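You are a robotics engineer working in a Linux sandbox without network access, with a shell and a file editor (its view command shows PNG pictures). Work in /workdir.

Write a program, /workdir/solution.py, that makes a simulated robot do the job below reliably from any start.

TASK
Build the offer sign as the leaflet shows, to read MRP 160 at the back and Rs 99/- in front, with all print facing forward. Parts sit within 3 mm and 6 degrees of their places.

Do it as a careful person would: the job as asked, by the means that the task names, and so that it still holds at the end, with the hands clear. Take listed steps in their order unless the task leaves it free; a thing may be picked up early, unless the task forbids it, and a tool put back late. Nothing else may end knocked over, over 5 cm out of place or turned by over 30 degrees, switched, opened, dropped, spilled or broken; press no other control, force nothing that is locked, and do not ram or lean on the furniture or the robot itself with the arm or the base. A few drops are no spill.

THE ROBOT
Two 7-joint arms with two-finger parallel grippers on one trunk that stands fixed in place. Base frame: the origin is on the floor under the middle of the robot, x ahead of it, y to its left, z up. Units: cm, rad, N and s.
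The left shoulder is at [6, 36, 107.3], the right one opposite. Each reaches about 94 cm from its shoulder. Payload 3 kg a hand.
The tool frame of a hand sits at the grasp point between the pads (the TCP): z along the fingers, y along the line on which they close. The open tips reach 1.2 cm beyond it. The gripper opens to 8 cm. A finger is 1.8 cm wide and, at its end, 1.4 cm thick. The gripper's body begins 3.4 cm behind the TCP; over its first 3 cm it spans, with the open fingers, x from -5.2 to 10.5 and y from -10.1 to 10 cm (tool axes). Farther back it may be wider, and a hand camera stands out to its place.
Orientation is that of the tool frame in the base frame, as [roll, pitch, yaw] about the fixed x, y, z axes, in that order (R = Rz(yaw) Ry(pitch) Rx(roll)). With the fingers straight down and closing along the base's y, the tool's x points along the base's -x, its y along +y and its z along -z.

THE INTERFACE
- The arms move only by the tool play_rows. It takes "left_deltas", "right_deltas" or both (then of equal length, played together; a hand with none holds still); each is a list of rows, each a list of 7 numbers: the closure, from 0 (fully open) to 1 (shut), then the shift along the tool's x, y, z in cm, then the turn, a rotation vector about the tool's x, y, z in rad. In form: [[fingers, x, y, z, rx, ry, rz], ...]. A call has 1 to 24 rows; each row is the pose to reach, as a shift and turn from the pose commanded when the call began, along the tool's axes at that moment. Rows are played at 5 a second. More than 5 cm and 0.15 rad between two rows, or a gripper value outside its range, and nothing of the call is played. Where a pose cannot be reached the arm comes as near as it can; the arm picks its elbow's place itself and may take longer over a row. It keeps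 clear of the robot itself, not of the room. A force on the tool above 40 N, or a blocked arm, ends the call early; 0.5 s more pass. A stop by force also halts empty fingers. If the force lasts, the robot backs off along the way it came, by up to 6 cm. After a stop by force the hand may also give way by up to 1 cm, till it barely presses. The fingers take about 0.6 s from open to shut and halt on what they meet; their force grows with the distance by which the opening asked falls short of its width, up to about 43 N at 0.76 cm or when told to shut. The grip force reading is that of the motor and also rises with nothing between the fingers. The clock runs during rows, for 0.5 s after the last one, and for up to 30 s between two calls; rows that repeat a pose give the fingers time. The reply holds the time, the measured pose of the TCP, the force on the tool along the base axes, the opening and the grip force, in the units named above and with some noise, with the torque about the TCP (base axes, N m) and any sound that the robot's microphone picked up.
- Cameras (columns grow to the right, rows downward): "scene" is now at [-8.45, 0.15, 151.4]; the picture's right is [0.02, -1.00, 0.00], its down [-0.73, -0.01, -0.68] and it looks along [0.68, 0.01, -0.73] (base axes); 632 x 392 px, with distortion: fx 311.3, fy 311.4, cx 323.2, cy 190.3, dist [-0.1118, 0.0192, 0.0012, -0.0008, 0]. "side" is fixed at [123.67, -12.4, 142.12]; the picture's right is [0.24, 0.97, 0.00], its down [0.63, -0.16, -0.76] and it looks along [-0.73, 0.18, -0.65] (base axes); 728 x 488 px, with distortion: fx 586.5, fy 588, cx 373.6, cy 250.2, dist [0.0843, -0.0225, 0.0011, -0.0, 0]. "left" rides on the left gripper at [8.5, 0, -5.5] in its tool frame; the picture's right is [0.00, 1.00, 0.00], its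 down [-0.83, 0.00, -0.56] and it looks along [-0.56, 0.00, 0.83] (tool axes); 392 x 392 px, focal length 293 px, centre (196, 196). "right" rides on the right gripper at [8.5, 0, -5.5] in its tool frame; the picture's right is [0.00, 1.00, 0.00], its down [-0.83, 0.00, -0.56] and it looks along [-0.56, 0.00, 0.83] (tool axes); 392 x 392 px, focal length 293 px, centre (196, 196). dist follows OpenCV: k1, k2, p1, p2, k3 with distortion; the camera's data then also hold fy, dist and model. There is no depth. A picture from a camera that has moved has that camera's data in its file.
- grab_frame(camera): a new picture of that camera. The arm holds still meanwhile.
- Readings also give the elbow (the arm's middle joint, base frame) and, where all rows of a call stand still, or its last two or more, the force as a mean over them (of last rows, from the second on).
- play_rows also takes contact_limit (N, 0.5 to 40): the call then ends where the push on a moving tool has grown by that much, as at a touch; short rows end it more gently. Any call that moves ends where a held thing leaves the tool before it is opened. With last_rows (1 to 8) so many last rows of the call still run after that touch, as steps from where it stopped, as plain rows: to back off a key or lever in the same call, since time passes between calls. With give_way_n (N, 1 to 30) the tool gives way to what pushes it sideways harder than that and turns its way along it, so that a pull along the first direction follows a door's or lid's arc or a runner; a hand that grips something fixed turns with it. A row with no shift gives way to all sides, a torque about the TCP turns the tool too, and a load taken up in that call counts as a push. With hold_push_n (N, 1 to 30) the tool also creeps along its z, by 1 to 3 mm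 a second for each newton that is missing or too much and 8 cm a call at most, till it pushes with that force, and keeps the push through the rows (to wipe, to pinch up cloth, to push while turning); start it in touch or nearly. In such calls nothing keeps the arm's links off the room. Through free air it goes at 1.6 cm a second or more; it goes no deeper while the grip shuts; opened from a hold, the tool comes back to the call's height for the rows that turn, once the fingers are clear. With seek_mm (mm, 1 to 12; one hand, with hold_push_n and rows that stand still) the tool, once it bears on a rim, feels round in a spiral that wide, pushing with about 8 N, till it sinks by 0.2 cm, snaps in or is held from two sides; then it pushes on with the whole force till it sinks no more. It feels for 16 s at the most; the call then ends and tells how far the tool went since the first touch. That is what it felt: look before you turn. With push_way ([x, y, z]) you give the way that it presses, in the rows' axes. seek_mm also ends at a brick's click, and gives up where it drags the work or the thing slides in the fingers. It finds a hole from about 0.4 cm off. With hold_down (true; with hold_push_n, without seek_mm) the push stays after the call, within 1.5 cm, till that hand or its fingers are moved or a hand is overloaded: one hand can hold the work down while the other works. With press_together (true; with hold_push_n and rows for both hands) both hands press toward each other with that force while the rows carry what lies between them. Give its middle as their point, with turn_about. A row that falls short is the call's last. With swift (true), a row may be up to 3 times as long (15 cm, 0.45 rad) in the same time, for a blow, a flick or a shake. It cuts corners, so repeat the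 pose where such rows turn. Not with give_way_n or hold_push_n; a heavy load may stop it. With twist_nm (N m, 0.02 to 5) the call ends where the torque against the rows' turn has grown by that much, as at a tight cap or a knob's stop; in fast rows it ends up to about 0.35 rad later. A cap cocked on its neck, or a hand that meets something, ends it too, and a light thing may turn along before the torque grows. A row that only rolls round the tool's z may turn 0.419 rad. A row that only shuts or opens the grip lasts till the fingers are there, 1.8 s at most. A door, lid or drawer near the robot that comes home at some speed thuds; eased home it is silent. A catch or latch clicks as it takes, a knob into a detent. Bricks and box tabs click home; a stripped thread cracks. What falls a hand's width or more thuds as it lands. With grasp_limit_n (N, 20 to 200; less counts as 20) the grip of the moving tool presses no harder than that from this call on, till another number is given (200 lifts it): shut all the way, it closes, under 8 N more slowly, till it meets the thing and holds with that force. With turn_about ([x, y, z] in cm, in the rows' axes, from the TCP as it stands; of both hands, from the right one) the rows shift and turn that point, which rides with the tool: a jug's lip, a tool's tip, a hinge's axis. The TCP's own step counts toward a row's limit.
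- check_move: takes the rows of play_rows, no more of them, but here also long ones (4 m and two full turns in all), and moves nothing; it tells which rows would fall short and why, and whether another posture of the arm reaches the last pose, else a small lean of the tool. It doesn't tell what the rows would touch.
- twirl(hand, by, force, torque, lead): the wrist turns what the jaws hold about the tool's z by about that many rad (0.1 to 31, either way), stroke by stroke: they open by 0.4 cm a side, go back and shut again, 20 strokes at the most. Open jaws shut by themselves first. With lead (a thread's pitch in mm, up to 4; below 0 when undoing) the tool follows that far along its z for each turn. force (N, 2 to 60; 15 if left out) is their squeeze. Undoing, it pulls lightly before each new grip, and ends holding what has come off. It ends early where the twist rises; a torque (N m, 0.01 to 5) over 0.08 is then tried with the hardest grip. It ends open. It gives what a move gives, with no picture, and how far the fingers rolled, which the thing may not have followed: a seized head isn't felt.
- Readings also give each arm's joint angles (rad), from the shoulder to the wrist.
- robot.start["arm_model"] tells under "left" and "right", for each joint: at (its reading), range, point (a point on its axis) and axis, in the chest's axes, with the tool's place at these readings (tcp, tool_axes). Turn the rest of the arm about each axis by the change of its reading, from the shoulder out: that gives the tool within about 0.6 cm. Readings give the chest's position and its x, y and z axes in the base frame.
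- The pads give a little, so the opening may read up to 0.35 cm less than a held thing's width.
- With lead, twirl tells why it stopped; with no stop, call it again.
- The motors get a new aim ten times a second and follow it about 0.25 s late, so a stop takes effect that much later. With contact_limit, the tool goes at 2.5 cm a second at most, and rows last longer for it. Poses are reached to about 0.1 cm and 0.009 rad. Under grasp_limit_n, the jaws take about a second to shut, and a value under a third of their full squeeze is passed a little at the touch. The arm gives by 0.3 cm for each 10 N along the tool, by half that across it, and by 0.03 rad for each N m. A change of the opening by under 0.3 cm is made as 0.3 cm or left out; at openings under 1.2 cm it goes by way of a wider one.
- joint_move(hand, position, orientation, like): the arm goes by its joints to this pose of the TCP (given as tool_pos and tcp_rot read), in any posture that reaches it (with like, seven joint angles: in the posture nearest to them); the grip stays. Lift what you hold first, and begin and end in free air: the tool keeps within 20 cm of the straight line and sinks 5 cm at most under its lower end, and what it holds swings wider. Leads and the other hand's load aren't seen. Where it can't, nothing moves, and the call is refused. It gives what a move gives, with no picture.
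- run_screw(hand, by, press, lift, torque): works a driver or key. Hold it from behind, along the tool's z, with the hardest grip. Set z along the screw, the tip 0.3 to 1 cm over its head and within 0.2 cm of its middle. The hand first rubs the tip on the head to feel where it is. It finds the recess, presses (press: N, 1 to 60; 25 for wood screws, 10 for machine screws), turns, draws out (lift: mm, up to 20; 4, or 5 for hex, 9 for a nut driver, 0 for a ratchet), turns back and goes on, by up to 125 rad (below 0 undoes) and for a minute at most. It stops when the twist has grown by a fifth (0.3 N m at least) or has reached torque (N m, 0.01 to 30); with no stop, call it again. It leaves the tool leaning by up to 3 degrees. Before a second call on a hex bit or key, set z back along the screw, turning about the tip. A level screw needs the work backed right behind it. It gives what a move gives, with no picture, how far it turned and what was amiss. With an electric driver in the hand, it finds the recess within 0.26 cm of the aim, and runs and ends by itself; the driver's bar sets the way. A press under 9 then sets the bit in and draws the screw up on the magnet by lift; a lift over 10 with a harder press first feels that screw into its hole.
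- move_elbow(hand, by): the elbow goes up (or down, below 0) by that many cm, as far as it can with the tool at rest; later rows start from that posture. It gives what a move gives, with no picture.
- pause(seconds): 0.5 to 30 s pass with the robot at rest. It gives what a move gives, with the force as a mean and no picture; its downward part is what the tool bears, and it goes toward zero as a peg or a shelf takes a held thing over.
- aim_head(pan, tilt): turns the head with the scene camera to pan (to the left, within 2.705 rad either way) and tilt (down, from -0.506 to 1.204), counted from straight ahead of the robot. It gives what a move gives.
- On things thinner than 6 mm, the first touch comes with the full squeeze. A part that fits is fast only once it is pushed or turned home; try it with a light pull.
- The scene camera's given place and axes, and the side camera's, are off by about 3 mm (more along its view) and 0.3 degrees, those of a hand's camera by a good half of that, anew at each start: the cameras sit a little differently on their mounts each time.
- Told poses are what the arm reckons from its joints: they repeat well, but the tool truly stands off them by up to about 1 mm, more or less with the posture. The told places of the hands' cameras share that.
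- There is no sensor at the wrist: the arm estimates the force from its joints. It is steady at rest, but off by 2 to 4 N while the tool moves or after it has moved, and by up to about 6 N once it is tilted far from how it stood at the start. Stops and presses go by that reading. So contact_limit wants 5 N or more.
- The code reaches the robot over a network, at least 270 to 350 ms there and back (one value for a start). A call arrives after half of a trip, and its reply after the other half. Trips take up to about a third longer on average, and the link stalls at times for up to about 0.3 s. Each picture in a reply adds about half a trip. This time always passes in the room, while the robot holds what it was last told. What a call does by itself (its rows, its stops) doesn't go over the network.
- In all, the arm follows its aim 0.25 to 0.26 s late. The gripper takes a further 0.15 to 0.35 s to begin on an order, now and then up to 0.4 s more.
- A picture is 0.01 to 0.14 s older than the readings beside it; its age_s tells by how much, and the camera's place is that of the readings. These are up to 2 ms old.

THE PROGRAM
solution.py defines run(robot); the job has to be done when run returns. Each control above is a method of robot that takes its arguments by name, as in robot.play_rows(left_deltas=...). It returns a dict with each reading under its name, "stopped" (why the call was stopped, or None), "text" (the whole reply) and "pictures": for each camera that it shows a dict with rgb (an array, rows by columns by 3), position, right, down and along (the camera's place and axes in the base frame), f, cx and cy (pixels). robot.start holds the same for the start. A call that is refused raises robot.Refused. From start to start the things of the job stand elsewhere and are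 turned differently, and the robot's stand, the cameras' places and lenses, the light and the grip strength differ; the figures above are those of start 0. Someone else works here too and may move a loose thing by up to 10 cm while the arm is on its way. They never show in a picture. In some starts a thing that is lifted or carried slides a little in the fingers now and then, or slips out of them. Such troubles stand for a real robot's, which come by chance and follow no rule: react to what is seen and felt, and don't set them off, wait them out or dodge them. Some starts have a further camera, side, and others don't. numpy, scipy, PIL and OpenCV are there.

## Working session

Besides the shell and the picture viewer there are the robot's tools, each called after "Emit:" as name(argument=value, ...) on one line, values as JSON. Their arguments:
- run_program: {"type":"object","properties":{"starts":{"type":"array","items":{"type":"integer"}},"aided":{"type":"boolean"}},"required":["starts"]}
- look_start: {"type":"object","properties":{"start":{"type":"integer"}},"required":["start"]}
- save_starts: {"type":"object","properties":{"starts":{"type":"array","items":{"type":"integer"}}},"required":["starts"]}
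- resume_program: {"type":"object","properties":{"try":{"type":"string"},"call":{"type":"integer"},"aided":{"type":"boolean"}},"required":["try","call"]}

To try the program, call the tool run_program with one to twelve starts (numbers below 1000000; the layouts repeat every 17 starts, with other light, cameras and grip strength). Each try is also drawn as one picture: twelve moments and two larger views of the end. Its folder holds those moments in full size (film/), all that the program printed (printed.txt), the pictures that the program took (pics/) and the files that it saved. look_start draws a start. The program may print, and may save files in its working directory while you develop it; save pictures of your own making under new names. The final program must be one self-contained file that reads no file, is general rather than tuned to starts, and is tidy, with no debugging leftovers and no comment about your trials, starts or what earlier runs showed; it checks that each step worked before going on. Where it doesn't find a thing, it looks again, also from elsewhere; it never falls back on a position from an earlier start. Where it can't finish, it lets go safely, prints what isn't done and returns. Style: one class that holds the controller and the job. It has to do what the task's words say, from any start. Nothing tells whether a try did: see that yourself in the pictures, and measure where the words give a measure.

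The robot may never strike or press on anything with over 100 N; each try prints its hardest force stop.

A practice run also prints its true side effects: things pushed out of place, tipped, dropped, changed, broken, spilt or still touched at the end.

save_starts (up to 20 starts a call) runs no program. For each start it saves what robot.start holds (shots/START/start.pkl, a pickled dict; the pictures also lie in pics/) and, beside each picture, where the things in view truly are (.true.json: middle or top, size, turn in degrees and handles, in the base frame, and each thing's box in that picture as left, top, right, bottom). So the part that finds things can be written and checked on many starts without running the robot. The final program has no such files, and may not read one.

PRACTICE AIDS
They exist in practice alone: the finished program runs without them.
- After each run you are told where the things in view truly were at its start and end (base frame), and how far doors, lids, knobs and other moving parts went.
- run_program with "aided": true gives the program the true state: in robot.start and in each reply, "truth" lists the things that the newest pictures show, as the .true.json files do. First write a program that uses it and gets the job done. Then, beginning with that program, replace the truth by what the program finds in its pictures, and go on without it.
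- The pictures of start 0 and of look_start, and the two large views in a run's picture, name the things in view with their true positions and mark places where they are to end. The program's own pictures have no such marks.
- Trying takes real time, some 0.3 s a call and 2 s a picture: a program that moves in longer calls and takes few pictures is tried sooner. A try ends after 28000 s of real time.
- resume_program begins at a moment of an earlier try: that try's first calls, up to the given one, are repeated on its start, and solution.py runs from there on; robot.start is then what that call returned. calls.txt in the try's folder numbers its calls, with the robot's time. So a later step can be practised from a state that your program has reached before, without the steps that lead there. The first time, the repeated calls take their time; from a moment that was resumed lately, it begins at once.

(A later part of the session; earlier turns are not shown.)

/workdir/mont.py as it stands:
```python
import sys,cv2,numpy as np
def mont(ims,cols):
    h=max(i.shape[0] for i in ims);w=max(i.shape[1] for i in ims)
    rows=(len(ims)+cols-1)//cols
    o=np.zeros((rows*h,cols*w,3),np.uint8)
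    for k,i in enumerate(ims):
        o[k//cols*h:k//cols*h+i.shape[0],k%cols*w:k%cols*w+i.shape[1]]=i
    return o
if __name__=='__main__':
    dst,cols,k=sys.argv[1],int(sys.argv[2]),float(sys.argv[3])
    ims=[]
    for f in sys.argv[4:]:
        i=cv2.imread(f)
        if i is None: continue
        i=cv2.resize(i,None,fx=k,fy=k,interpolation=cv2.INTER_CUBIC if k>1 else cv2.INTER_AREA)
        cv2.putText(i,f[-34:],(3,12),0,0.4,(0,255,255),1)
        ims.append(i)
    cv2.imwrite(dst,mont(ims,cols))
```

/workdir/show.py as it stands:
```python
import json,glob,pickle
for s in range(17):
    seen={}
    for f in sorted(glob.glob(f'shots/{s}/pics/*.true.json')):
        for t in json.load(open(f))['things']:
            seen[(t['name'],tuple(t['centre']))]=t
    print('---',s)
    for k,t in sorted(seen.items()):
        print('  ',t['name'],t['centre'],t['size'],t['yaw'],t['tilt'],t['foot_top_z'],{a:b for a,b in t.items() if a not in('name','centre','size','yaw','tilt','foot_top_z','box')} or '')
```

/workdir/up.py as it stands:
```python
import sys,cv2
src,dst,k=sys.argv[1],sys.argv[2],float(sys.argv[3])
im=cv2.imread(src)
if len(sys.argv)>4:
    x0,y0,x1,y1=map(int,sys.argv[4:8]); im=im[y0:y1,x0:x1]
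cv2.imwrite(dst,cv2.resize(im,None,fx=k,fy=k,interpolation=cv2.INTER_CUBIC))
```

View /workdir/runs/003_start2/film.png

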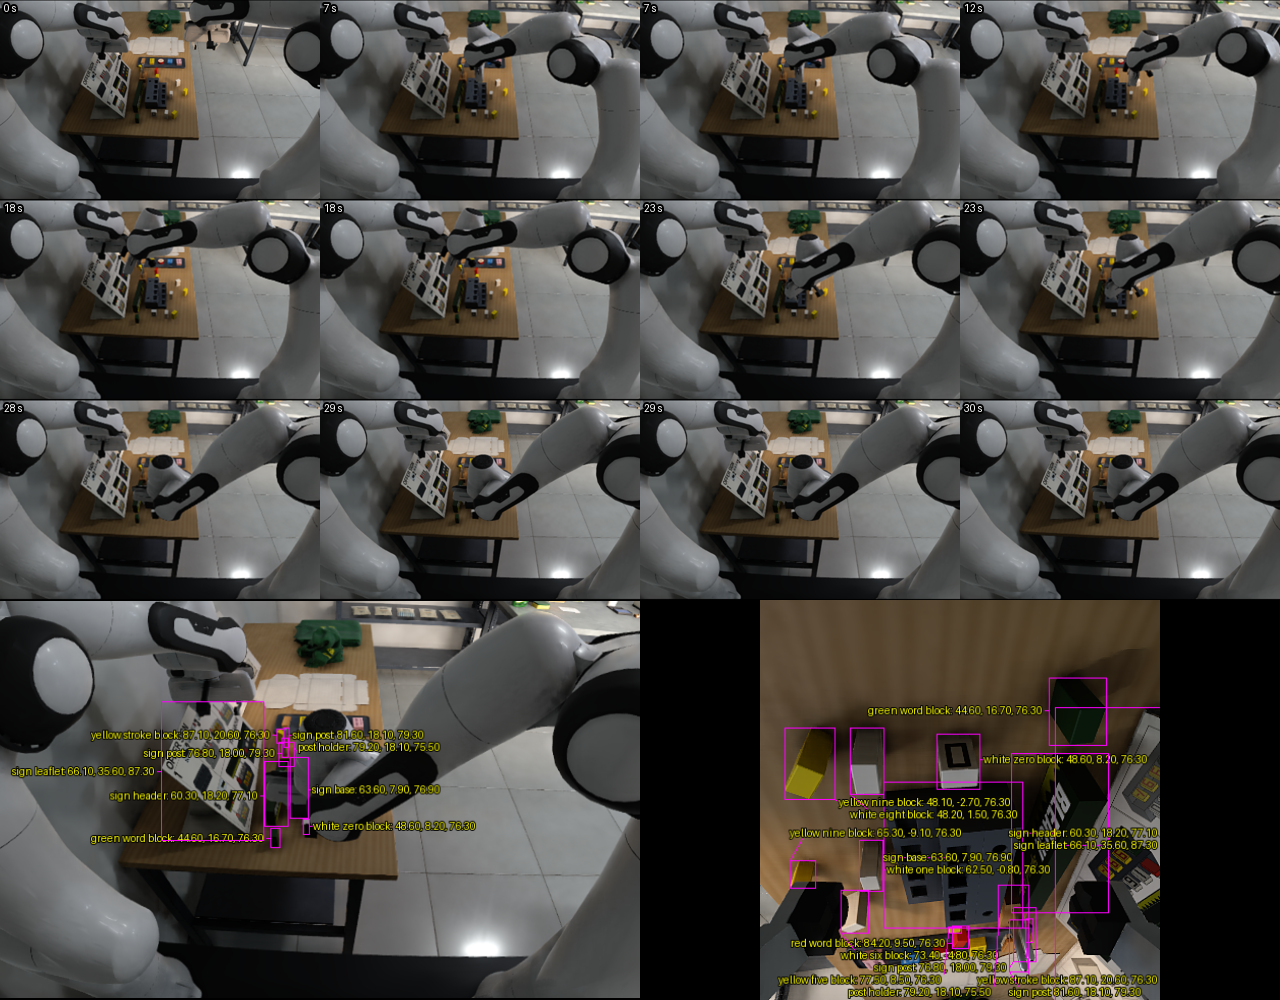

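```bash
cd /workdir; python3 - <<'E'
import cv2
from mont import mont
ims=[cv2.resize(cv2.imread(f'runs/003_start2/pics/{k}_right.png')[::-1,::-1],None,fx=2,fy=2,interpolation=cv2.INTER_CUBIC) for k in('008','010','013','018')]
cv2.imwrite('v/a.png',mont(ims,2))
E
cat runs/003_start2/pics/008_right.json
```

```text
{"position": [63.56, -3.1, 96.93], "right": [-1.0, 0.0006, 0.0061], "down": [0.0036, 0.8662, 0.4998], "along": [-0.0051, 0.4998, -0.8662], "f": 292.7, "cx": 196.0, "cy": 196.0, "age_s": 0.094}
```

View /workdir/v/a.png

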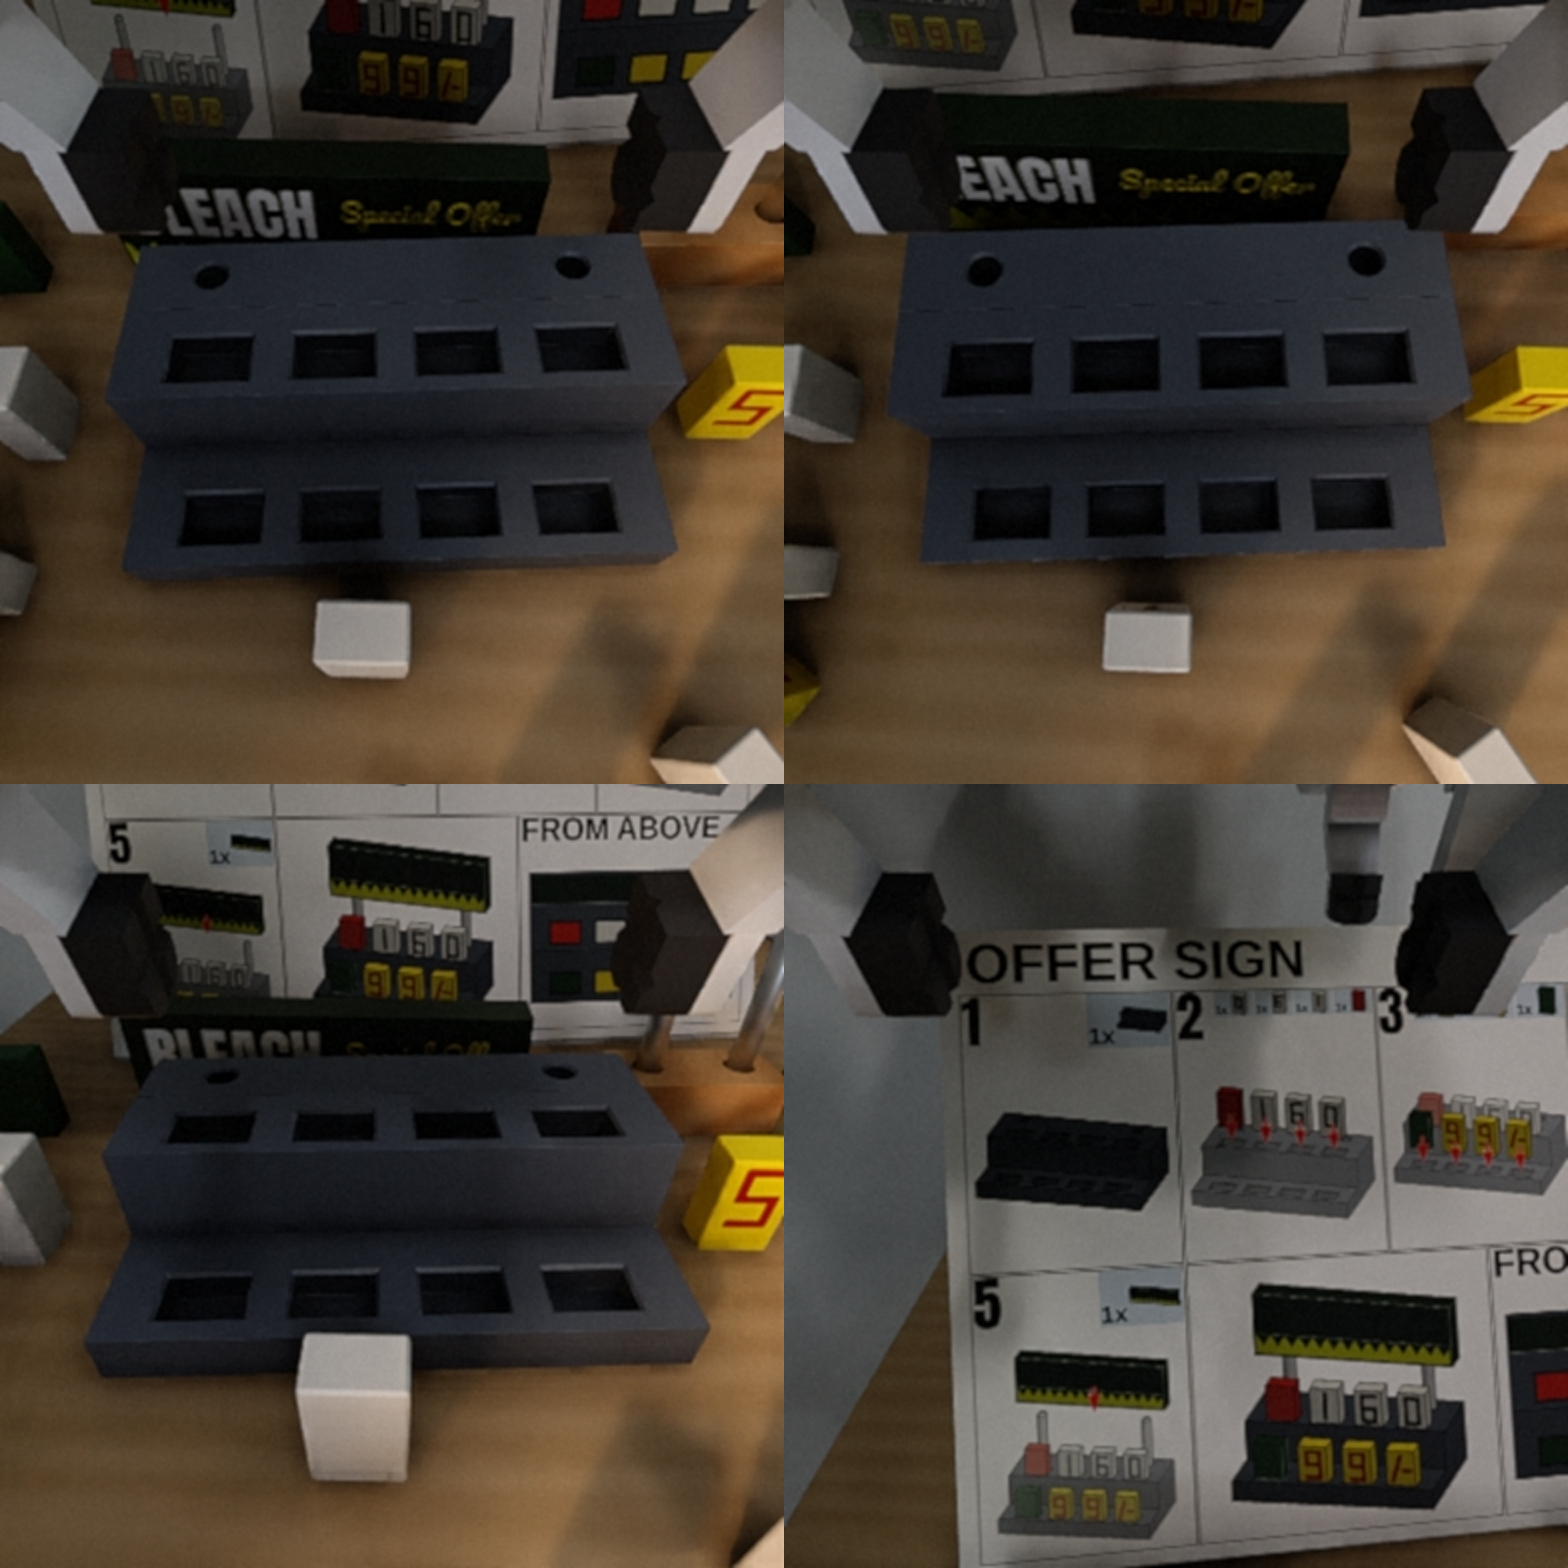

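```bash
cd /workdir; cat > dev.py <<'E'
import json,cv2,numpy as np
from scipy.spatial.transform import Rotation as Rot
def load(path):
    d=json.load(open(path+'.json')); d={k:(np.array(v) if isinstance(v,list) else v) for k,v in d.items()}
    d['rgb']=cv2.imread(path+'.png')[:,:,::-1].copy(); return d
def proj(c,P):
    q=(np.asarray(P)-c['position'])@np.stack([c['right'],c['down'],c['along']],1)
    x,y=q[...,0]/q[...,2],q[...,1]/q[...,2]
    if 'dist' in c:
        k1,k2,p1,p2,k3=c['dist'];r=x*x+y*y;s=1+k1*r+k2*r*r+k3*r**3
        x,y=x*s+2*p1*x*y+p2*(r+2*x*x),y*s+p1*(r+2*y*y)+2*p2*x*y
    return np.stack([c['f']*x+c['cx'],c.get('fy',c['f'])*y+c['cy']],-1)
def rect(c,o,u,v,ru,rv,k):
    a=np.arange(ru[0],ru[1],1/k);b=np.arange(rv[1],rv[0],-1/k)
    P=np.array(o)+a[None,:,None]*np.array(u)+b[:,None,None]*np.array(v)
    m=proj(c,P).astype(np.float32)-0.5
    return cv2.remap(c['rgb'],m[...,0],m[...,1],cv2.INTER_CUBIC)
def gam(im,g=0.55): return (255*(im/255.)**g).astype(np.uint8)
def save(p,im): cv2.imwrite(p,np.ascontiguousarray(im[:,:,::-1]))
E
python3 - <<'E'
from dev import *
from mont import mont
a=np.radians(1);u=[np.cos(a),np.sin(a),0];v=[-np.sin(a),np.cos(a),0]
ims=[]
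for k,z in(('010',79.8),('010',76.4),('013',76.4),('008',79.8)):
    c=load(f'runs/003_start2/pics/{k}_right')
    im=gam(rect(c,[63.6,7.9,z],u,v,(-11,11),(-7,7),40))
    for x in range(-11,11): cv2.line(im,((x+11)*40,0),((x+11)*40,560),(255,255,0) if x%5==0 else (90,90,0),1)
    for y in range(-7,7): cv2.line(im,(0,(7-y)*40),(880,(7-y)*40),(255,255,0) if y%5==0 else (90,90,0),1)
    ims.append(im)
save('v/a.png',mont(ims,2))
E
```

```text
(no output)
```

View /workdir/v/a.png

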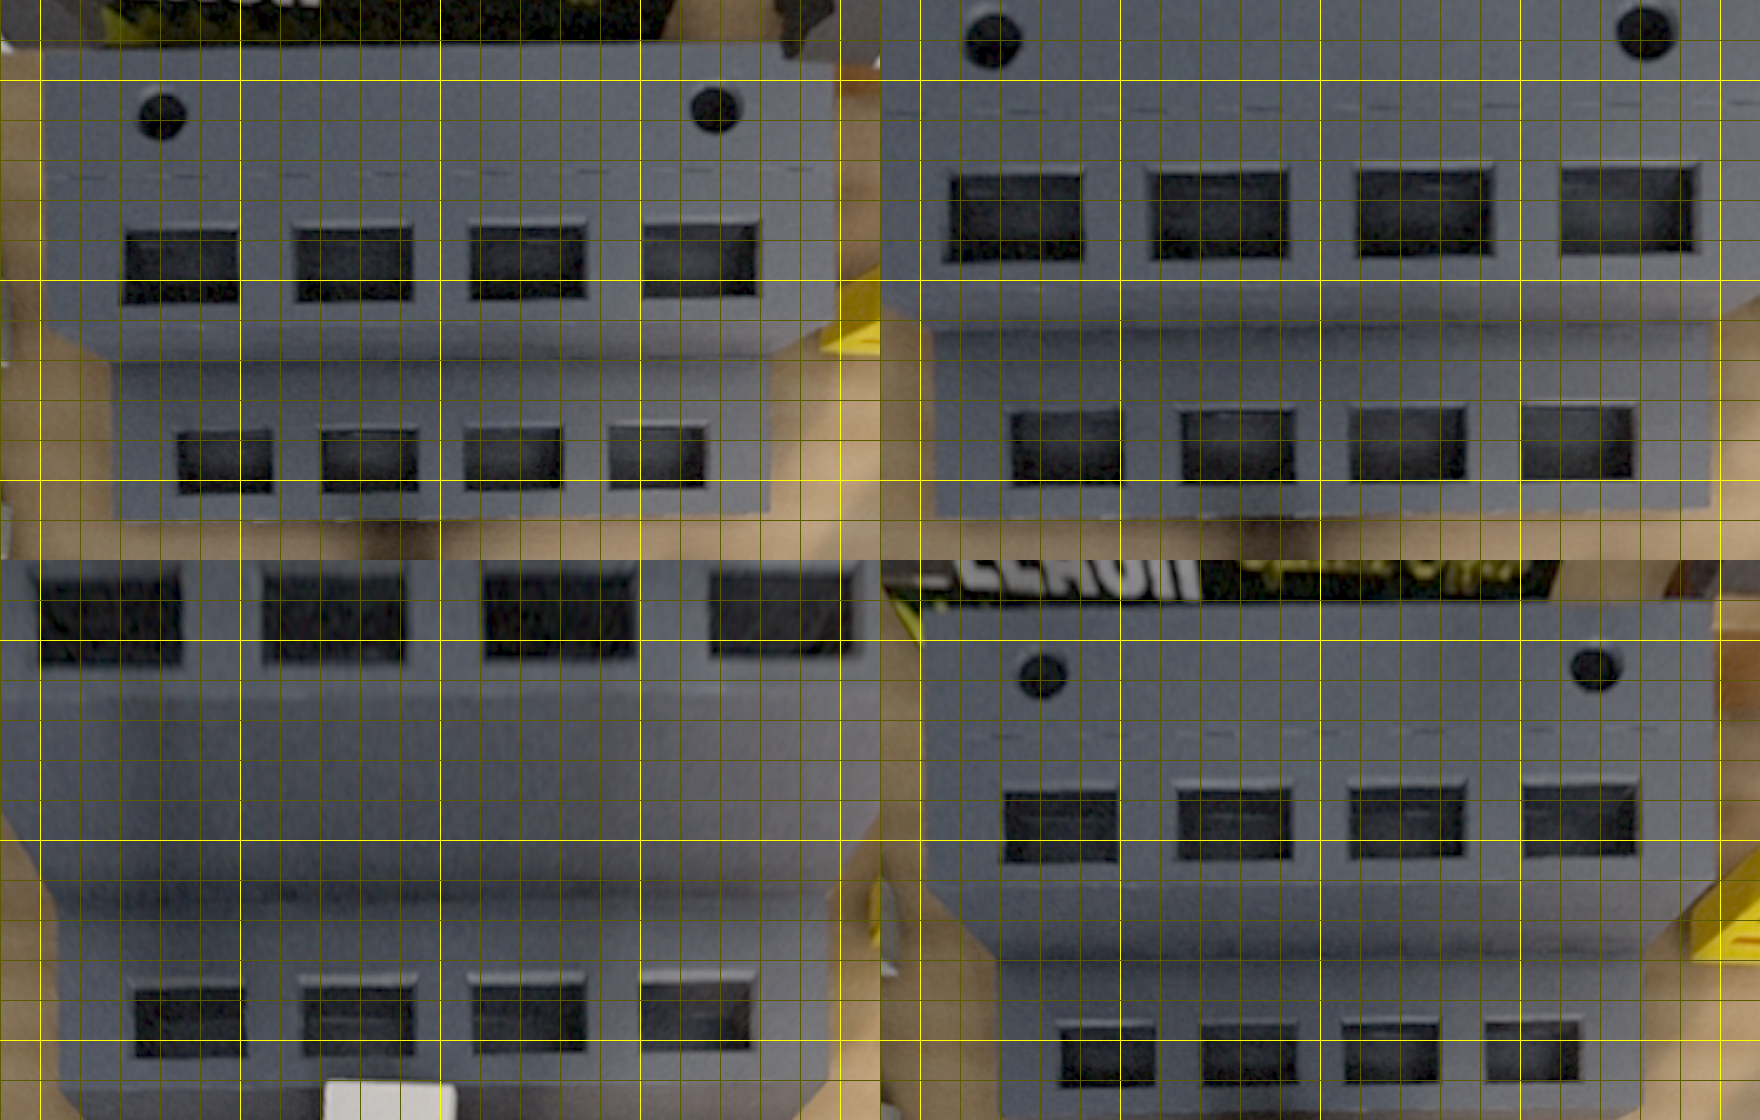

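```bash
mkdir -p /workdir/src; cd /workdir
cat > src/a_geom.py <<'E'
import itertools
from types import SimpleNamespace

import cv2
import numpy as np
from scipy import ndimage
from scipy.spatial.transform import Rotation

HANDS = ("left", "right")
UP = np.array([0.0, 0.0, 1.0])


def frame(position=(0.0, 0.0, 0.0), turn=(0.0, 0.0, 0.0)):
    """Homogeneous pose from a position and a rotation vector."""
    pose = np.eye(4)
    pose[:3, :3] = cv2.Rodrigues(np.asarray(turn, float))[0]
    pose[:3, 3] = position
    return pose


def upright(x, y, z, yaw):
    return frame((x, y, z), (0.0, 0.0, yaw))


def inverse(pose):
    result = np.eye(4)
    result[:3, :3] = pose[:3, :3].T
    result[:3, 3] = -pose[:3, :3].T @ pose[:3, 3]
    return result


def carry(pose, points):
    return np.asarray(points, float) @ pose[:3, :3].T + pose[:3, 3]


def shifted(pose, shift):
    result = pose.copy()
    result[:3, 3] += shift
    return result


def turn_of(matrix):
    return Rotation.from_matrix(matrix[..., :3, :3]).as_rotvec()


def yaw_of(pose):
    return float(np.arctan2(pose[1, 0], pose[0, 0]))


def length(vector):
    return np.linalg.norm(vector, axis=-1)


def unit(vector):
    return vector / np.maximum(length(vector), 1e-9)[..., None]


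def apart(first, second):
    """Distance and angle between two poses."""
    return float(length(first[:3, 3] - second[:3, 3])), float(length(turn_of(inverse(first) @ second)))


def blend(first, second, share):
    step = inverse(first) @ second
    return first @ frame(step[:3, 3] * share, turn_of(step) * share)


def span(low, high):
    """Box between two corners, as (pose, half sizes)."""
    low, high = np.asarray(low, float), np.asarray(high, float)
    return frame((low + high) / 2), np.abs(high - low) / 2


def box_gaps(poses_a, halves_a, poses_b, halves_b):
    """Lower bound of the distance between pairs of boxes, by separating axes; below 0 they overlap."""
    turn = np.einsum("nki,nkj->nij", poses_a[:, :3, :3], poses_b[:, :3, :3])
    offset = np.einsum("nki,nk->ni", poses_a[:, :3, :3], poses_b[:, :3, 3] - poses_a[:, :3, 3])
    size = np.abs(turn)
    along_a = np.abs(offset) - halves_a - np.einsum("nij,nj->ni", size, halves_b)
    along_b = np.abs(np.einsum("ni,nij->nj", offset, turn)) - halves_b - np.einsum("nij,ni->nj", size, halves_a)
    one, two = [1, 2, 0], [2, 0, 1]
    crossed = (np.abs(offset[:, two, None] * turn[:, one] - offset[:, one, None] * turn[:, two])
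               - halves_a[:, one, None] * size[:, two] - halves_a[:, two, None] * size[:, one]
               - halves_b[:, None, one] * size[:, :, two] - halves_b[:, None, two] * size[:, :, one])
    sine = np.sqrt(np.maximum(1 - turn ** 2, 0))
    crossed = np.where(sine > 0.05, crossed / np.maximum(sine, 0.05), -np.inf)
    return np.maximum(np.maximum(along_a.max(1), along_b.max(1)), crossed.max((1, 2)))
E
cat > kin.py <<'E'
exec(open('/workdir/src/a_geom.py').read())
class K:
    def __init__(s,robot):
        s.robot=robot; s.state=robot.start; s.model=robot.start['arm_model']
        s.chest=np.array(robot.start['chest position'])
        s.aim={h:s.tool(h) for h in HANDS}; s.closure={h:0.0 for h in HANDS}
    def tool(s,h):
        T=frame(s.state[h+'_tool_pos']); T[:3,:3]=Rotation.from_euler('xyz',s.state[h+'_tcp_rot']).as_matrix(); return T
    def q(s,h): return np.array(s.state[h+'_joint angles'])
    def fk(s,h,q):
        m=s.model[h]; q=np.atleast_2d(q); n=len(q)
        R=np.tile(np.eye(3),(n,1,1)); t=np.tile(s.chest,(n,1)); P=[];A=[]
        for i in range(7):
            a=unit(np.array(m['axis'][i])); p=np.array(m['point'][i])
            P.append(R@p+t); A.append(R@a)
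            R=R@Rotation.from_rotvec(np.outer(q[:,i]-m['at'][i],a)).as_matrix(); t=P[-1]-R@p
        T=np.tile(np.eye(4),(n,1,1)); T[:,:3,:3]=R@Rotation.from_matrix(np.array(m['tool_axes']).T).as_matrix(); T[:,:3,3]=R@np.array(m['tcp'])+t
        return T,np.stack(P,1),np.stack(A,1)
    def call(s,name,**kw):
        r=getattr(s.robot,name)(**kw)
        if 't' in r: s.state=r
        s.truth=r.get('truth')
        extra=[l for l in r['text'].split('\n') if l.split(':')[0] not in s.robot.start and 'joints allow' not in l]
        if extra: print('   >>',name,extra)
        return r
    def go(s,h,T,g=None,step=4.5,rep=0,quiet=False,**kw):
        if g is not None: s.closure[h]=g
        D=inverse(s.aim[h])@T; d=D[:3,3]; rv=turn_of(D)
        n=int(max(1,np.ceil(length(d)/step),np.ceil(length(rv)/0.14)))
        rows=[[float(x) for x in [s.closure[h],*(d*k/n),*(rv*k/n)]] for k in list(range(1,n+1))+[n]*rep]
        r=s.call('play_rows',**{h+'_deltas':rows},**kw)
        s.aim[h]=T.copy(); M=s.tool(h); e=apart(T,M)
        if r['stopped'] or e[0]>0.6 or e[1]>0.03: s.aim[h]=M
        F,P,A=s.fk(h,s.q(h))
        if not quiet: print(h,'t',r['t'],'to',T[:3,3].round(2),'err',(M[:3,3]-T[:3,3]).round(2),turn_of(M@inverse(T)).round(3),'F',r[h+'_wrist_force'],'op',r[h+'_opening'],r[h+'_grasp_force'],'q',s.q(h).round(2),'fk',np.round(apart(F[0],M),2),'w',length(P[0,4]-P[0,0]).round(1))
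        return r
    def jm(s,h,T,like=None):
        kw={} if like is None else {'like':[float(x) for x in like]}
        r=s.call('joint_move',hand=h,position=[float(x) for x in T[:3,3]],orientation=[float(x) for x in Rotation.from_matrix(T[:3,:3]).as_euler('xyz')],**kw)
        s.aim[h]=T.copy(); print('jm',h,r['t'],np.round(apart(T,s.tool(h)),3),s.q(h).round(2)); return r
    def thing(s,name,k=0):
        return [t for t in s.truth if t['name']==name][k]
def down(p,yaw,pitch=0.0):
    return frame(p,(0,0,yaw))@frame(turn=(np.pi,0,0))@frame(turn=(0,pitch,0))
E
cat > solution.py <<'E'
import sys; sys.path.insert(0,'/workdir')
from kin import *
np.set_printoptions(suppress=True,linewidth=200)
def run(robot):
    k=K(robot); d=np.radians; pi=np.pi
    k.go('left',shifted(k.aim['left'],(0,0,10)))
    k.go('left',down((36,30,116),pi))
    robot.grab_frame(camera='scene')
    R='right'
    def truth(n):
        robot.grab_frame(camera='side'); k.call('pause',seconds=0.5); print('TRUTH',[(t['name'],t['centre'],t['yaw'],t['tilt'],t['foot_top_z']) for t in k.truth if n in t['name'] or 'base' in t['name']])
    B=upright(63.6,7.9,74,d(1.3))
    # white one at (62.5,-0.8) yaw 178
    k.go(R,down((62.5,-0.8,90),d(178)),g=0.6)
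    robot.grab_frame(camera=R)
    k.go(R,down((62.5,-0.8,78.2),d(178)),step=2.5,rep=2)
    robot.grab_frame(camera=R)
    k.go(R,k.aim[R],g=1.0,rep=4)
    robot.grab_frame(camera=R)
    k.go(R,down((62.5,-0.8,88),d(178)),step=2.5,rep=2)
    truth('one')
    k.go(R,down((58,-5,90),d(90)))
    p=carry(B,(-2.2,0.5,0))
    k.go(R,down((p[0],p[1],85),d(1.3)),rep=2)
    robot.grab_frame(camera=R)
    k.go(R,down((p[0],p[1],81.5),d(1.3)),step=0.3,contact_limit=8)
    truth('one')
    robot.grab_frame(camera=R)
    k.go(R,k.aim[R],g=0.68,rep=3)
    k.go(R,shifted(k.aim[R],(0,0,8)),step=2)
    truth('one')
    # reach
    k.go(R,down((55,-5,100),d(90)))
    k.go(R,down((55,-5,100),d(180)))
    for x in (70,76,78,80,82): k.go(R,down((x,-5,90),d(180)))
    k.go(R,down((50,-8,105),d(180)),g=0.775)
    # look at the right hand with the left camera
    k.go(R,down((50,-8,105),d(90)))
    k.go('left',down((50,22,112),d(90),d(45)))
    robot.grab_frame(camera='left')
    k.go(R,down((50,-8,105),d(180)))
    robot.grab_frame(camera='left')
    k.go(R,down((50,-8,105),d(250)))
    robot.grab_frame(camera='left')
E
```

```text
(no output)
```

Emit:
run_program(starts=[2], aided=true)

```text
start 2: the program crashed; ended at 24 s after 16 calls; force stops 0; side effects: sign block1 is still touched; picture: runs/004_start2/film.png
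truly, at the start (base frame, cm): sign base middle [63.6, 7.9, 76.9], turned 1.0 degrees; red word block middle [84.2, 9.5, 76.3], turned 166.0 degrees; white one block middle [62.5, -0.8, 76.3], turned 178.0 degrees; white six block middle [73.4, -4.8, 76.3], turned 122.0 degrees; white zero block middle [48.6, 8.2, 76.3], turned -89.0 degrees; green word block middle [44.6, 16.7, 76.3], turned -177.0 degrees; yellow nine block middle [65.3, -9.1, 76.3], turned 151.0 degrees; yellow nine block middle [48.1, -2.7, 76.3], turned 144.0 degrees; yellow stroke block middle [87.1, 20.6, 76.3], turned 56.0 degrees; sign post middle [76.8, 18.0, 79.3], turned -89.0 degrees; sign post middle [81.6, 18.1, 79.3], turned -89.0 degrees; sign header middle [60.3, 18.2, 77.1], turned -2.0 degrees; sign leaflet middle [66.1, 35.6, 87.3], turned 5.0 degrees; post holder middle [79.2, 18.1, 75.5], turned 91.0 degrees; yellow five block middle [77.5, 8.5, 76.3], turned -2.0 degrees; white eight block middle [48.2, 1.5, 76.3], turned -4.0 degrees
truly, at the end (base frame, cm): sign base middle [63.6, 7.9, 76.9], turned 1.0 degrees; red word block middle [84.2, 9.5, 76.3], turned 166.0 degrees; white one block middle [59.2, 0.1, 86.3], turned 56.0 degrees; white six block middle [73.4, -4.8, 76.3], turned 122.0 degrees; white zero block middle [48.6, 8.2, 76.3], turned -89.0 degrees; green word block middle [44.6, 16.7, 76.3], turned -177.0 degrees; yellow nine block middle [65.3, -9.1, 76.3], turned 151.0 degrees; yellow nine block middle [48.1, -2.7, 76.3], turned 144.0 degrees; yellow stroke block middle [87.1, 20.6, 76.3], turned 56.0 degrees; sign post middle [76.8, 18.0, 79.3], turned -89.0 degrees; sign post middle [81.6, 18.1, 79.3], turned -89.0 degrees; sign header middle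 [60.3, 18.2, 77.1], turned -2.0 degrees; white eight block middle [48.2, 1.5, 76.3], turned -4.0 degrees; yellow five block middle [77.5, 8.5, 76.3], turned -2.0 degrees; post holder middle [79.2, 18.1, 75.5], turned 91.0 degrees; sign leaflet middle [66.1, 35.6, 87.3], turned 5.0 degrees
.3, -1.5, 0.1] op 3.23 0.1 q [ 0.45  0.55  0.12  1.74 -0.08  0.85  0.64] fk [0.08 0.  ] w 57.9
   >> play_rows ['left_mean force: [1.46, -0.52, 0.23]', 'right_mean force: [0.55, 0.03, 0.25]']
right t 9.4 to [62.5 -0.8 78.2] err [-0.04  0.    0.02] [0.002 0.002 0.001] F [0.0, 0.3, 0.8] op 3.23 0.0 q [ 0.47  0.77  0.1   1.72 -0.11  0.66  0.65] fk [0.13 0.  ] w 58.4
   >> play_rows ['left_mean force: [1.39, -0.56, 0.16]', 'right_mean force: [0.62, 0.45, 0.98]']
right t 12.3 to [62.5 -0.8 78.2] err [-0.03  0.    0.  ] [0.002 0.002 0.001] F [0.5, 0.5, 1.1] op 1.73 36.2 q [ 0.47  0.77  0.1   1.72 -0.11  0.66  0.65] fk [0.16 0.  ] w 58.4
   >> play_rows ['left_mean force: [1.4, -0.24, -0.16]', 'right_mean force: [0.62, 0.58, -0.05]']
right t 14.9 to [62.5 -0.8 88. ] err [-0.07  0.05  0.03] [0.002 0.002 0.001] F [0.8, 1.0, -0.5] op 1.73 35.6 q [ 0.46  0.58  0.12  1.75 -0.08  0.82  0.64] fk [0.09 0.  ] w 57.8
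   >> pause ['left_mean force: [1.4, -0.26, -0.23]', 'right_mean force: [0.8, 1.03, -0.45]']
TRUTH [('sign base', [63.6, 7.9, 76.9], 1.0, 0, [74.0, 79.8]), ('white one block', [62.5, -0.7, 86.2], 178.0, 0, [83.9, 88.5])]
right t 20.1 to [58. -5. 90.] err [-0.02  0.01 -0.03] [-0.002  0.005  0.001] F [2.2, -0.5, 1.2] op 1.73 35.6 q [ 0.69  0.4  -0.16  2.    0.09  0.75  2.05] fk [0.08 0.  ] w 52.0
   >> play_rows ['right hand out of reach, approached as far as the arm can: row 5 (row 5: joint 7 at its end (1 is at the shoulder); short by 0.5 cm and 0.052 rad)']
right t 22.3 to [61.39  8.35 85.  ] err [-2.15 -8.18  3.11] [-0.001 -0.     0.96 ] F [1.6, 0.7, 1.9] op 1.73 35.7 q [ 1.66  1.45 -1.52  1.75  1.46  1.5   2.07] fk [0.04 0.  ] w 57.8
Traceback (most recent call last):
  File "solution.py", line 26, in run
    k.go(R,down((p[0],p[1],81.5),d(1.3)),step=0.3,contact_limit=8)
    ~~~~^^^^^^^^^^^^^^^^^^^^^^^^^^^^^^^^^^^^^^^^^^^^^^^^^^^^^^^^^^
  File "/workdir/kin.py", line 31, in go
    r=s.call('play_rows',**{h+'_deltas':rows},**kw)
  File "/workdir/kin.py", line 20, in call
    r=getattr(s.robot,name)(**kw)
Refused: the rows must be a list of 1 to 24 entries
```

```bash
cd /workdir; head -8 runs/004_start2/printed.txt; ls runs/004_start2/pics | grep png; python3 - <<'E'
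import cv2,glob
from mont import mont
fs=sorted(glob.glob('runs/004_start2/pics/*right.png'))[1:]
ims=[cv2.resize(cv2.imread(f)[::-1,::-1],None,fx=1.6,fy=1.6,interpolation=cv2.INTER_CUBIC) for f in fs]
cv2.imwrite('v/a.png',mont(ims,2))
E
```

```text
left t 1.3 to [ 62.87  29.85 112.38] err [-0.06  0.06  0.  ] [-0.    -0.002 -0.   ] F [0.6, -1.5, -0.3] op 8.0 0.1 q [ 0.09  0.04  0.02  1.88 -0.    1.22  0.11] fk [0.12 0.  ] w 54.8
left t 3.6 to [ 36.  30. 116.] err [-0.1  -0.06 -0.04] [ 0.004 -0.005  0.002] F [1.2, -0.5, -0.2] op 8.0 0.1 q [ 0.13 -0.83  0.05  2.56  0.04  1.4   0.16] fk [0.03 0.  ] w 36.4
right t 6.5 to [62.5 -0.8 90. ] err [-0.1   0.03 -0.02] [-0.001  0.002  0.001] F [-0.3, -1.5, 0.1] op 3.23 0.1 q [ 0.45  0.55  0.12  1.74 -0.08  0.85  0.64] fk [0.08 0.  ] w 57.9
   >> play_rows ['left_mean force: [1.46, -0.52, 0.23]', 'right_mean force: [0.55, 0.03, 0.25]']
right t 9.4 to [62.5 -0.8 78.2] err [-0.04  0.    0.02] [0.002 0.002 0.001] F [0.0, 0.3, 0.8] op 3.23 0.0 q [ 0.47  0.77  0.1   1.72 -0.11  0.66  0.65] fk [0.13 0.  ] w 58.4
   >> play_rows ['left_mean force: [1.39, -0.56, 0.16]', 'right_mean force: [0.62, 0.45, 0.98]']
right t 12.3 to [62.5 -0.8 78.2] err [-0.03  0.    0.  ] [0.002 0.002 0.001] F [0.5, 0.5, 1.1] op 1.73 36.2 q [ 0.47  0.77  0.1   1.72 -0.11  0.66  0.65] fk [0.16 0.  ] w 58.4
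   >> play_rows ['left_mean force: [1.4, -0.24, -0.16]', 'right_mean force: [0.62, 0.58, -0.05]']
000_left.png
000_right.png
000_scene.png
000_side.png
003_scene.png
005_right.png
008_right.png
010_right.png
013_side.png
018_right.png
```

View /workdir/v/a.png

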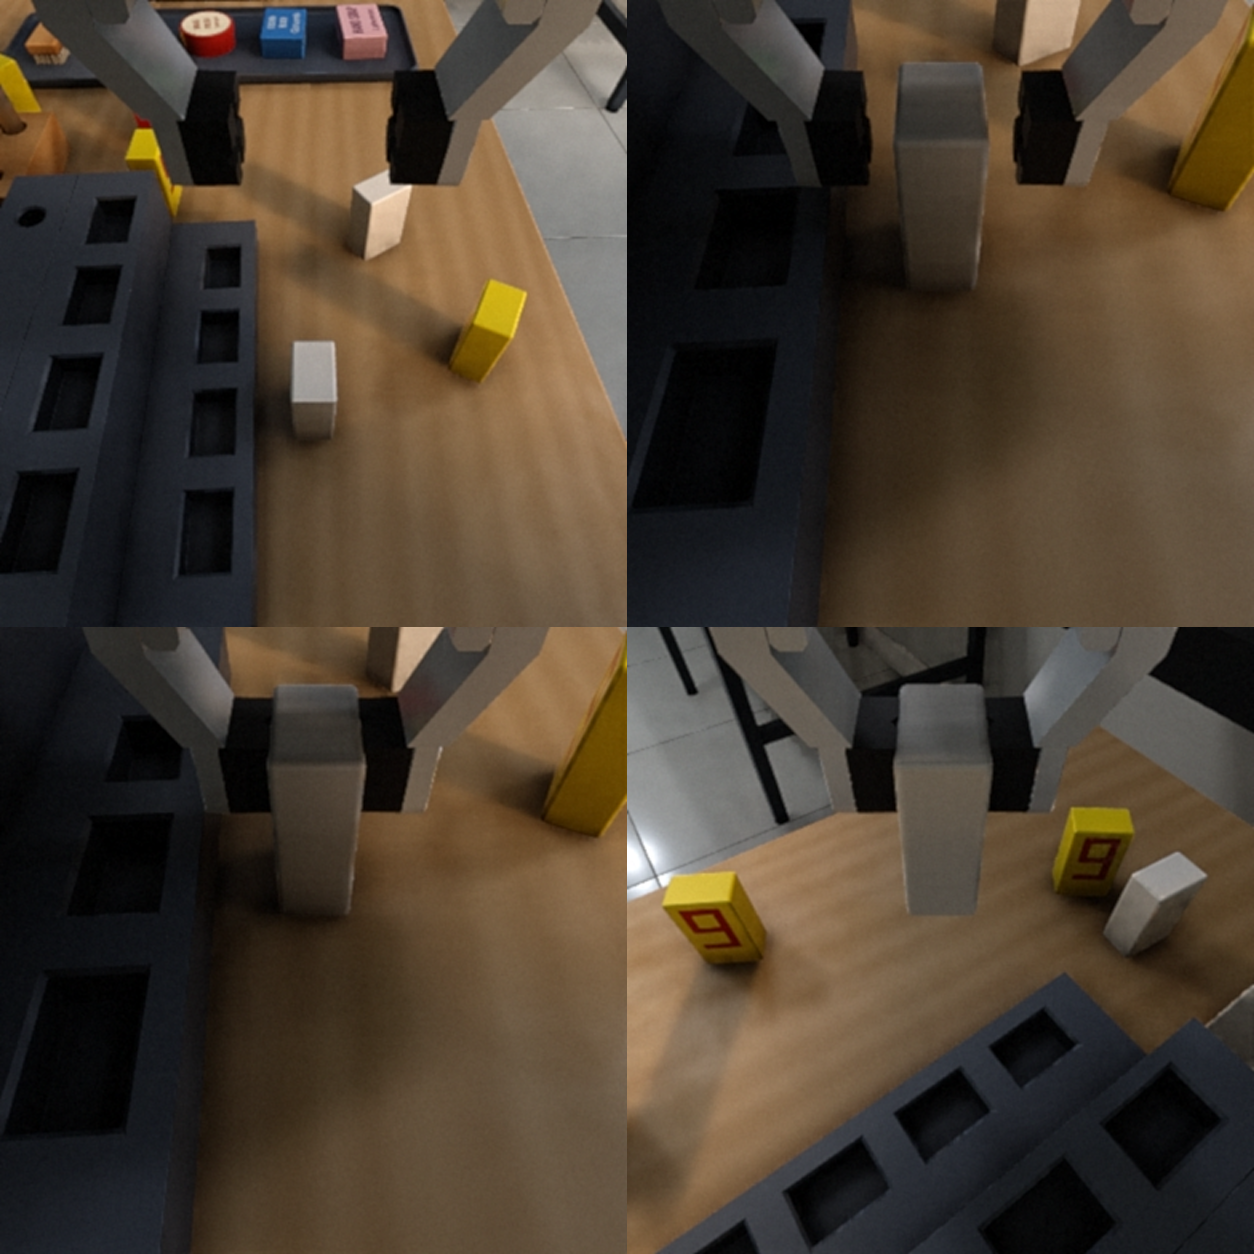

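```bash
cd /workdir; cat > kin2.py <<'E'
from kin import *
class K2(K):
    def ik(s,h,T):
        m=s.model[h]; T=np.asarray(T).reshape(-1,4,4); n=len(T)
        d=T[:,:3,3]-s.chest-m['point'][0]
        q=np.tile([0,0.3,0,2.0,0,0.9,0.0],(n,1)); q[:,0]=m['axis'][0][2]*np.arctan2(d[:,1],d[:,0])
        F,P,A=s.fk(h,q)
        q[:,6]=np.arctan2(np.einsum('ni,ni->n',np.cross(F[:,:3,0],T[:,:3,0]),A[:,6]),np.einsum('ni,ni->n',F[:,:3,0],T[:,:3,0]))
        free=[0,1,3,4,5,6]
        for it in range(20):
            F,P,A=s.fk(h,q)
            e=np.concatenate([(T[:,:3,3]-F[:,:3,3])/30,turn_of(T[:,:3,:3]@F[:,:3,:3].transpose(0,2,1))],1)
            J=np.concatenate([np.cross(A,F[:,None,:3,3]-P)/30,A],2)[:,free]
            dq=np.linalg.solve(J@J.transpose(0,2,1)+1e-3*np.eye(6),J@e[:,:,None])[...,0]
            q[:,free]+=dq/np.maximum(1,np.abs(dq).max(1,keepdims=True)/0.4)
            q[:,3]=np.maximum(q[:,3],0.55)
        lo,hi=np.array(m['range']).T; mid=(lo[6]+hi[6])/2
        q[:,6]=(q[:,6]-mid+np.pi)%(2*np.pi)+mid-np.pi
        return q,(length(e)<0.003)&(q>lo+0.1).all(1)&(q<hi-0.1).all(1)
    def travel(s,h,T,g=None):
        if g is not None: s.closure[h]=g
        q,ok=s.ik(h,[s.aim[h],T])
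        if not ok[1]: print('UNREACHABLE',h,T[:3,3],q[1].round(2)); return False
        q[0,6]+=2*np.pi*np.round((s.q(h)[6]-q[0,6])/(2*np.pi))
        for n in range(1,80):
            F=s.fk(h,q[0]+np.outer(np.arange(n+1)/n,q[1]-q[0]))[0]
            if max(max(a/4.5,b/0.14) for a,b in (apart(F[i],F[i+1]) for i in range(n)))<1: break
        F=list(F[1:-1])+[T]
        while F:
            part,F=F[:24],F[24:]
            rows=[[float(x) for x in [s.closure[h],*D[:3,3],*turn_of(D)]] for D in (inverse(s.aim[h])@P for P in part)]
            ang=np.array([length(np.array(r[4:])) for r in rows])
            if ang.max()>2.6: j=int(np.argmax(ang>2.6)); F=part[j:]+F; part=part[:j]; rows=rows[:j]
            r=s.call('play_rows',**{h+'_deltas':rows}); s.aim[h]=part[-1].copy()
            M=s.tool(h); e=apart(M,s.aim[h])
            if r['stopped'] or e[0]>0.6 or e[1]>0.03: s.aim[h]=M; print('SHORT',e); return False
        print(h,'t',r['t'],'trav',T[:3,3].round(2),'err',(M[:3,3]-T[:3,3]).round(2),turn_of(M@inverse(T)).round(3),'q',s.q(h).round(2),'ik',q[1].round(2))
        return True
E
sed -i "s/ and 'joints allow' not in l/ and 'joints allow' not in l and 'mean force' not in l/" kin.py
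cat > solution.py <<'E'
import sys; sys.path.insert(0,'/workdir')
from kin2 import *
np.set_printoptions(suppress=True,linewidth=200)
def run(robot):
    k=K2(robot); d=np.radians; pi=np.pi
    k.go('left',shifted(k.aim['left'],(0,0,10)))
    k.go('left',down((36,30,116),pi))
    R='right'
    def truth(n,cam='side'):
        robot.grab_frame(camera=cam); k.call('pause',seconds=0.5); print('TRUTH',[(t['name'],t['centre'],t['yaw'],t['tilt'],t['foot_top_z']) for t in k.truth if n in t['name'] or 'base' in t['name']])
    B=upright(63.6,7.9,74,d(1.3))
    def pick(p,yaw,g):
        k.travel(R,down((p[0],p[1],96),yaw),g=g)
        k.go(R,down(p,yaw),step=2.5,rep=1)
        k.go(R,k.aim[R],g=1.0,rep=2)
        k.go(R,down((p[0],p[1],96),yaw),step=2.5)
    def place(l,yaw,z0,z1,g,name):
        p=carry(B,(*l,0))
        k.travel(R,down((p[0],p[1],98),yaw))
        k.go(R,down((p[0],p[1],z0),yaw),rep=2,step=2.5)
        robot.grab_frame(camera=R)
        k.go(R,down((p[0],p[1],z1),yaw),step=0.3,contact_limit=8)
        truth(name)
        k.go(R,k.aim[R],g=g,rep=2)
        k.go(R,shifted(k.aim[R],(0,0,10)),step=2)
        truth(name,R)
    pick((62.5,-0.8,78.0),d(178),0.6)
    place((-2.2,0.5),d(1.3),85,81.5,0.68,'one')
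    pick((65.3,-9.1,78.6),d(151),0.6)
    place((-2.2,-4.3),d(1.3),83,78.6,0.72,'nine')
    # press on it with shut fingers
    p=carry(B,(-2.2,-4.3,0))
    k.go(R,down((p[0],p[1],84),d(1.3)),g=0.85,rep=2)
    k.go(R,down((p[0],p[1],79),d(1.3)),step=0.3,contact_limit=8)
    truth('nine')
    k.go(R,shifted(k.aim[R],(0,0,15)),step=2)
    # reach
    k.travel(R,down((55,-5,100),d(180)))
    for x in (72,76,78,79,80,82): print(k.ik(R,down((x,-5,90),pi))); k.go(R,down((x,-5,90),d(180)))
    k.travel(R,down((50,-8,105),d(180)),g=0.775)
    # look at the right hand with the left camera
    k.travel(R,down((50,-8,100),d(180)))
    k.travel('left',down((50,16,110),d(90),d(35)))
    robot.grab_frame(camera='left')
    k.travel(R,down((50,-8,100),d(270)))
    robot.grab_frame(camera='left')
    k.travel(R,down((50,-8,100),d(110)))
    robot.grab_frame(camera='left')
E
```

```text
(no output)
```

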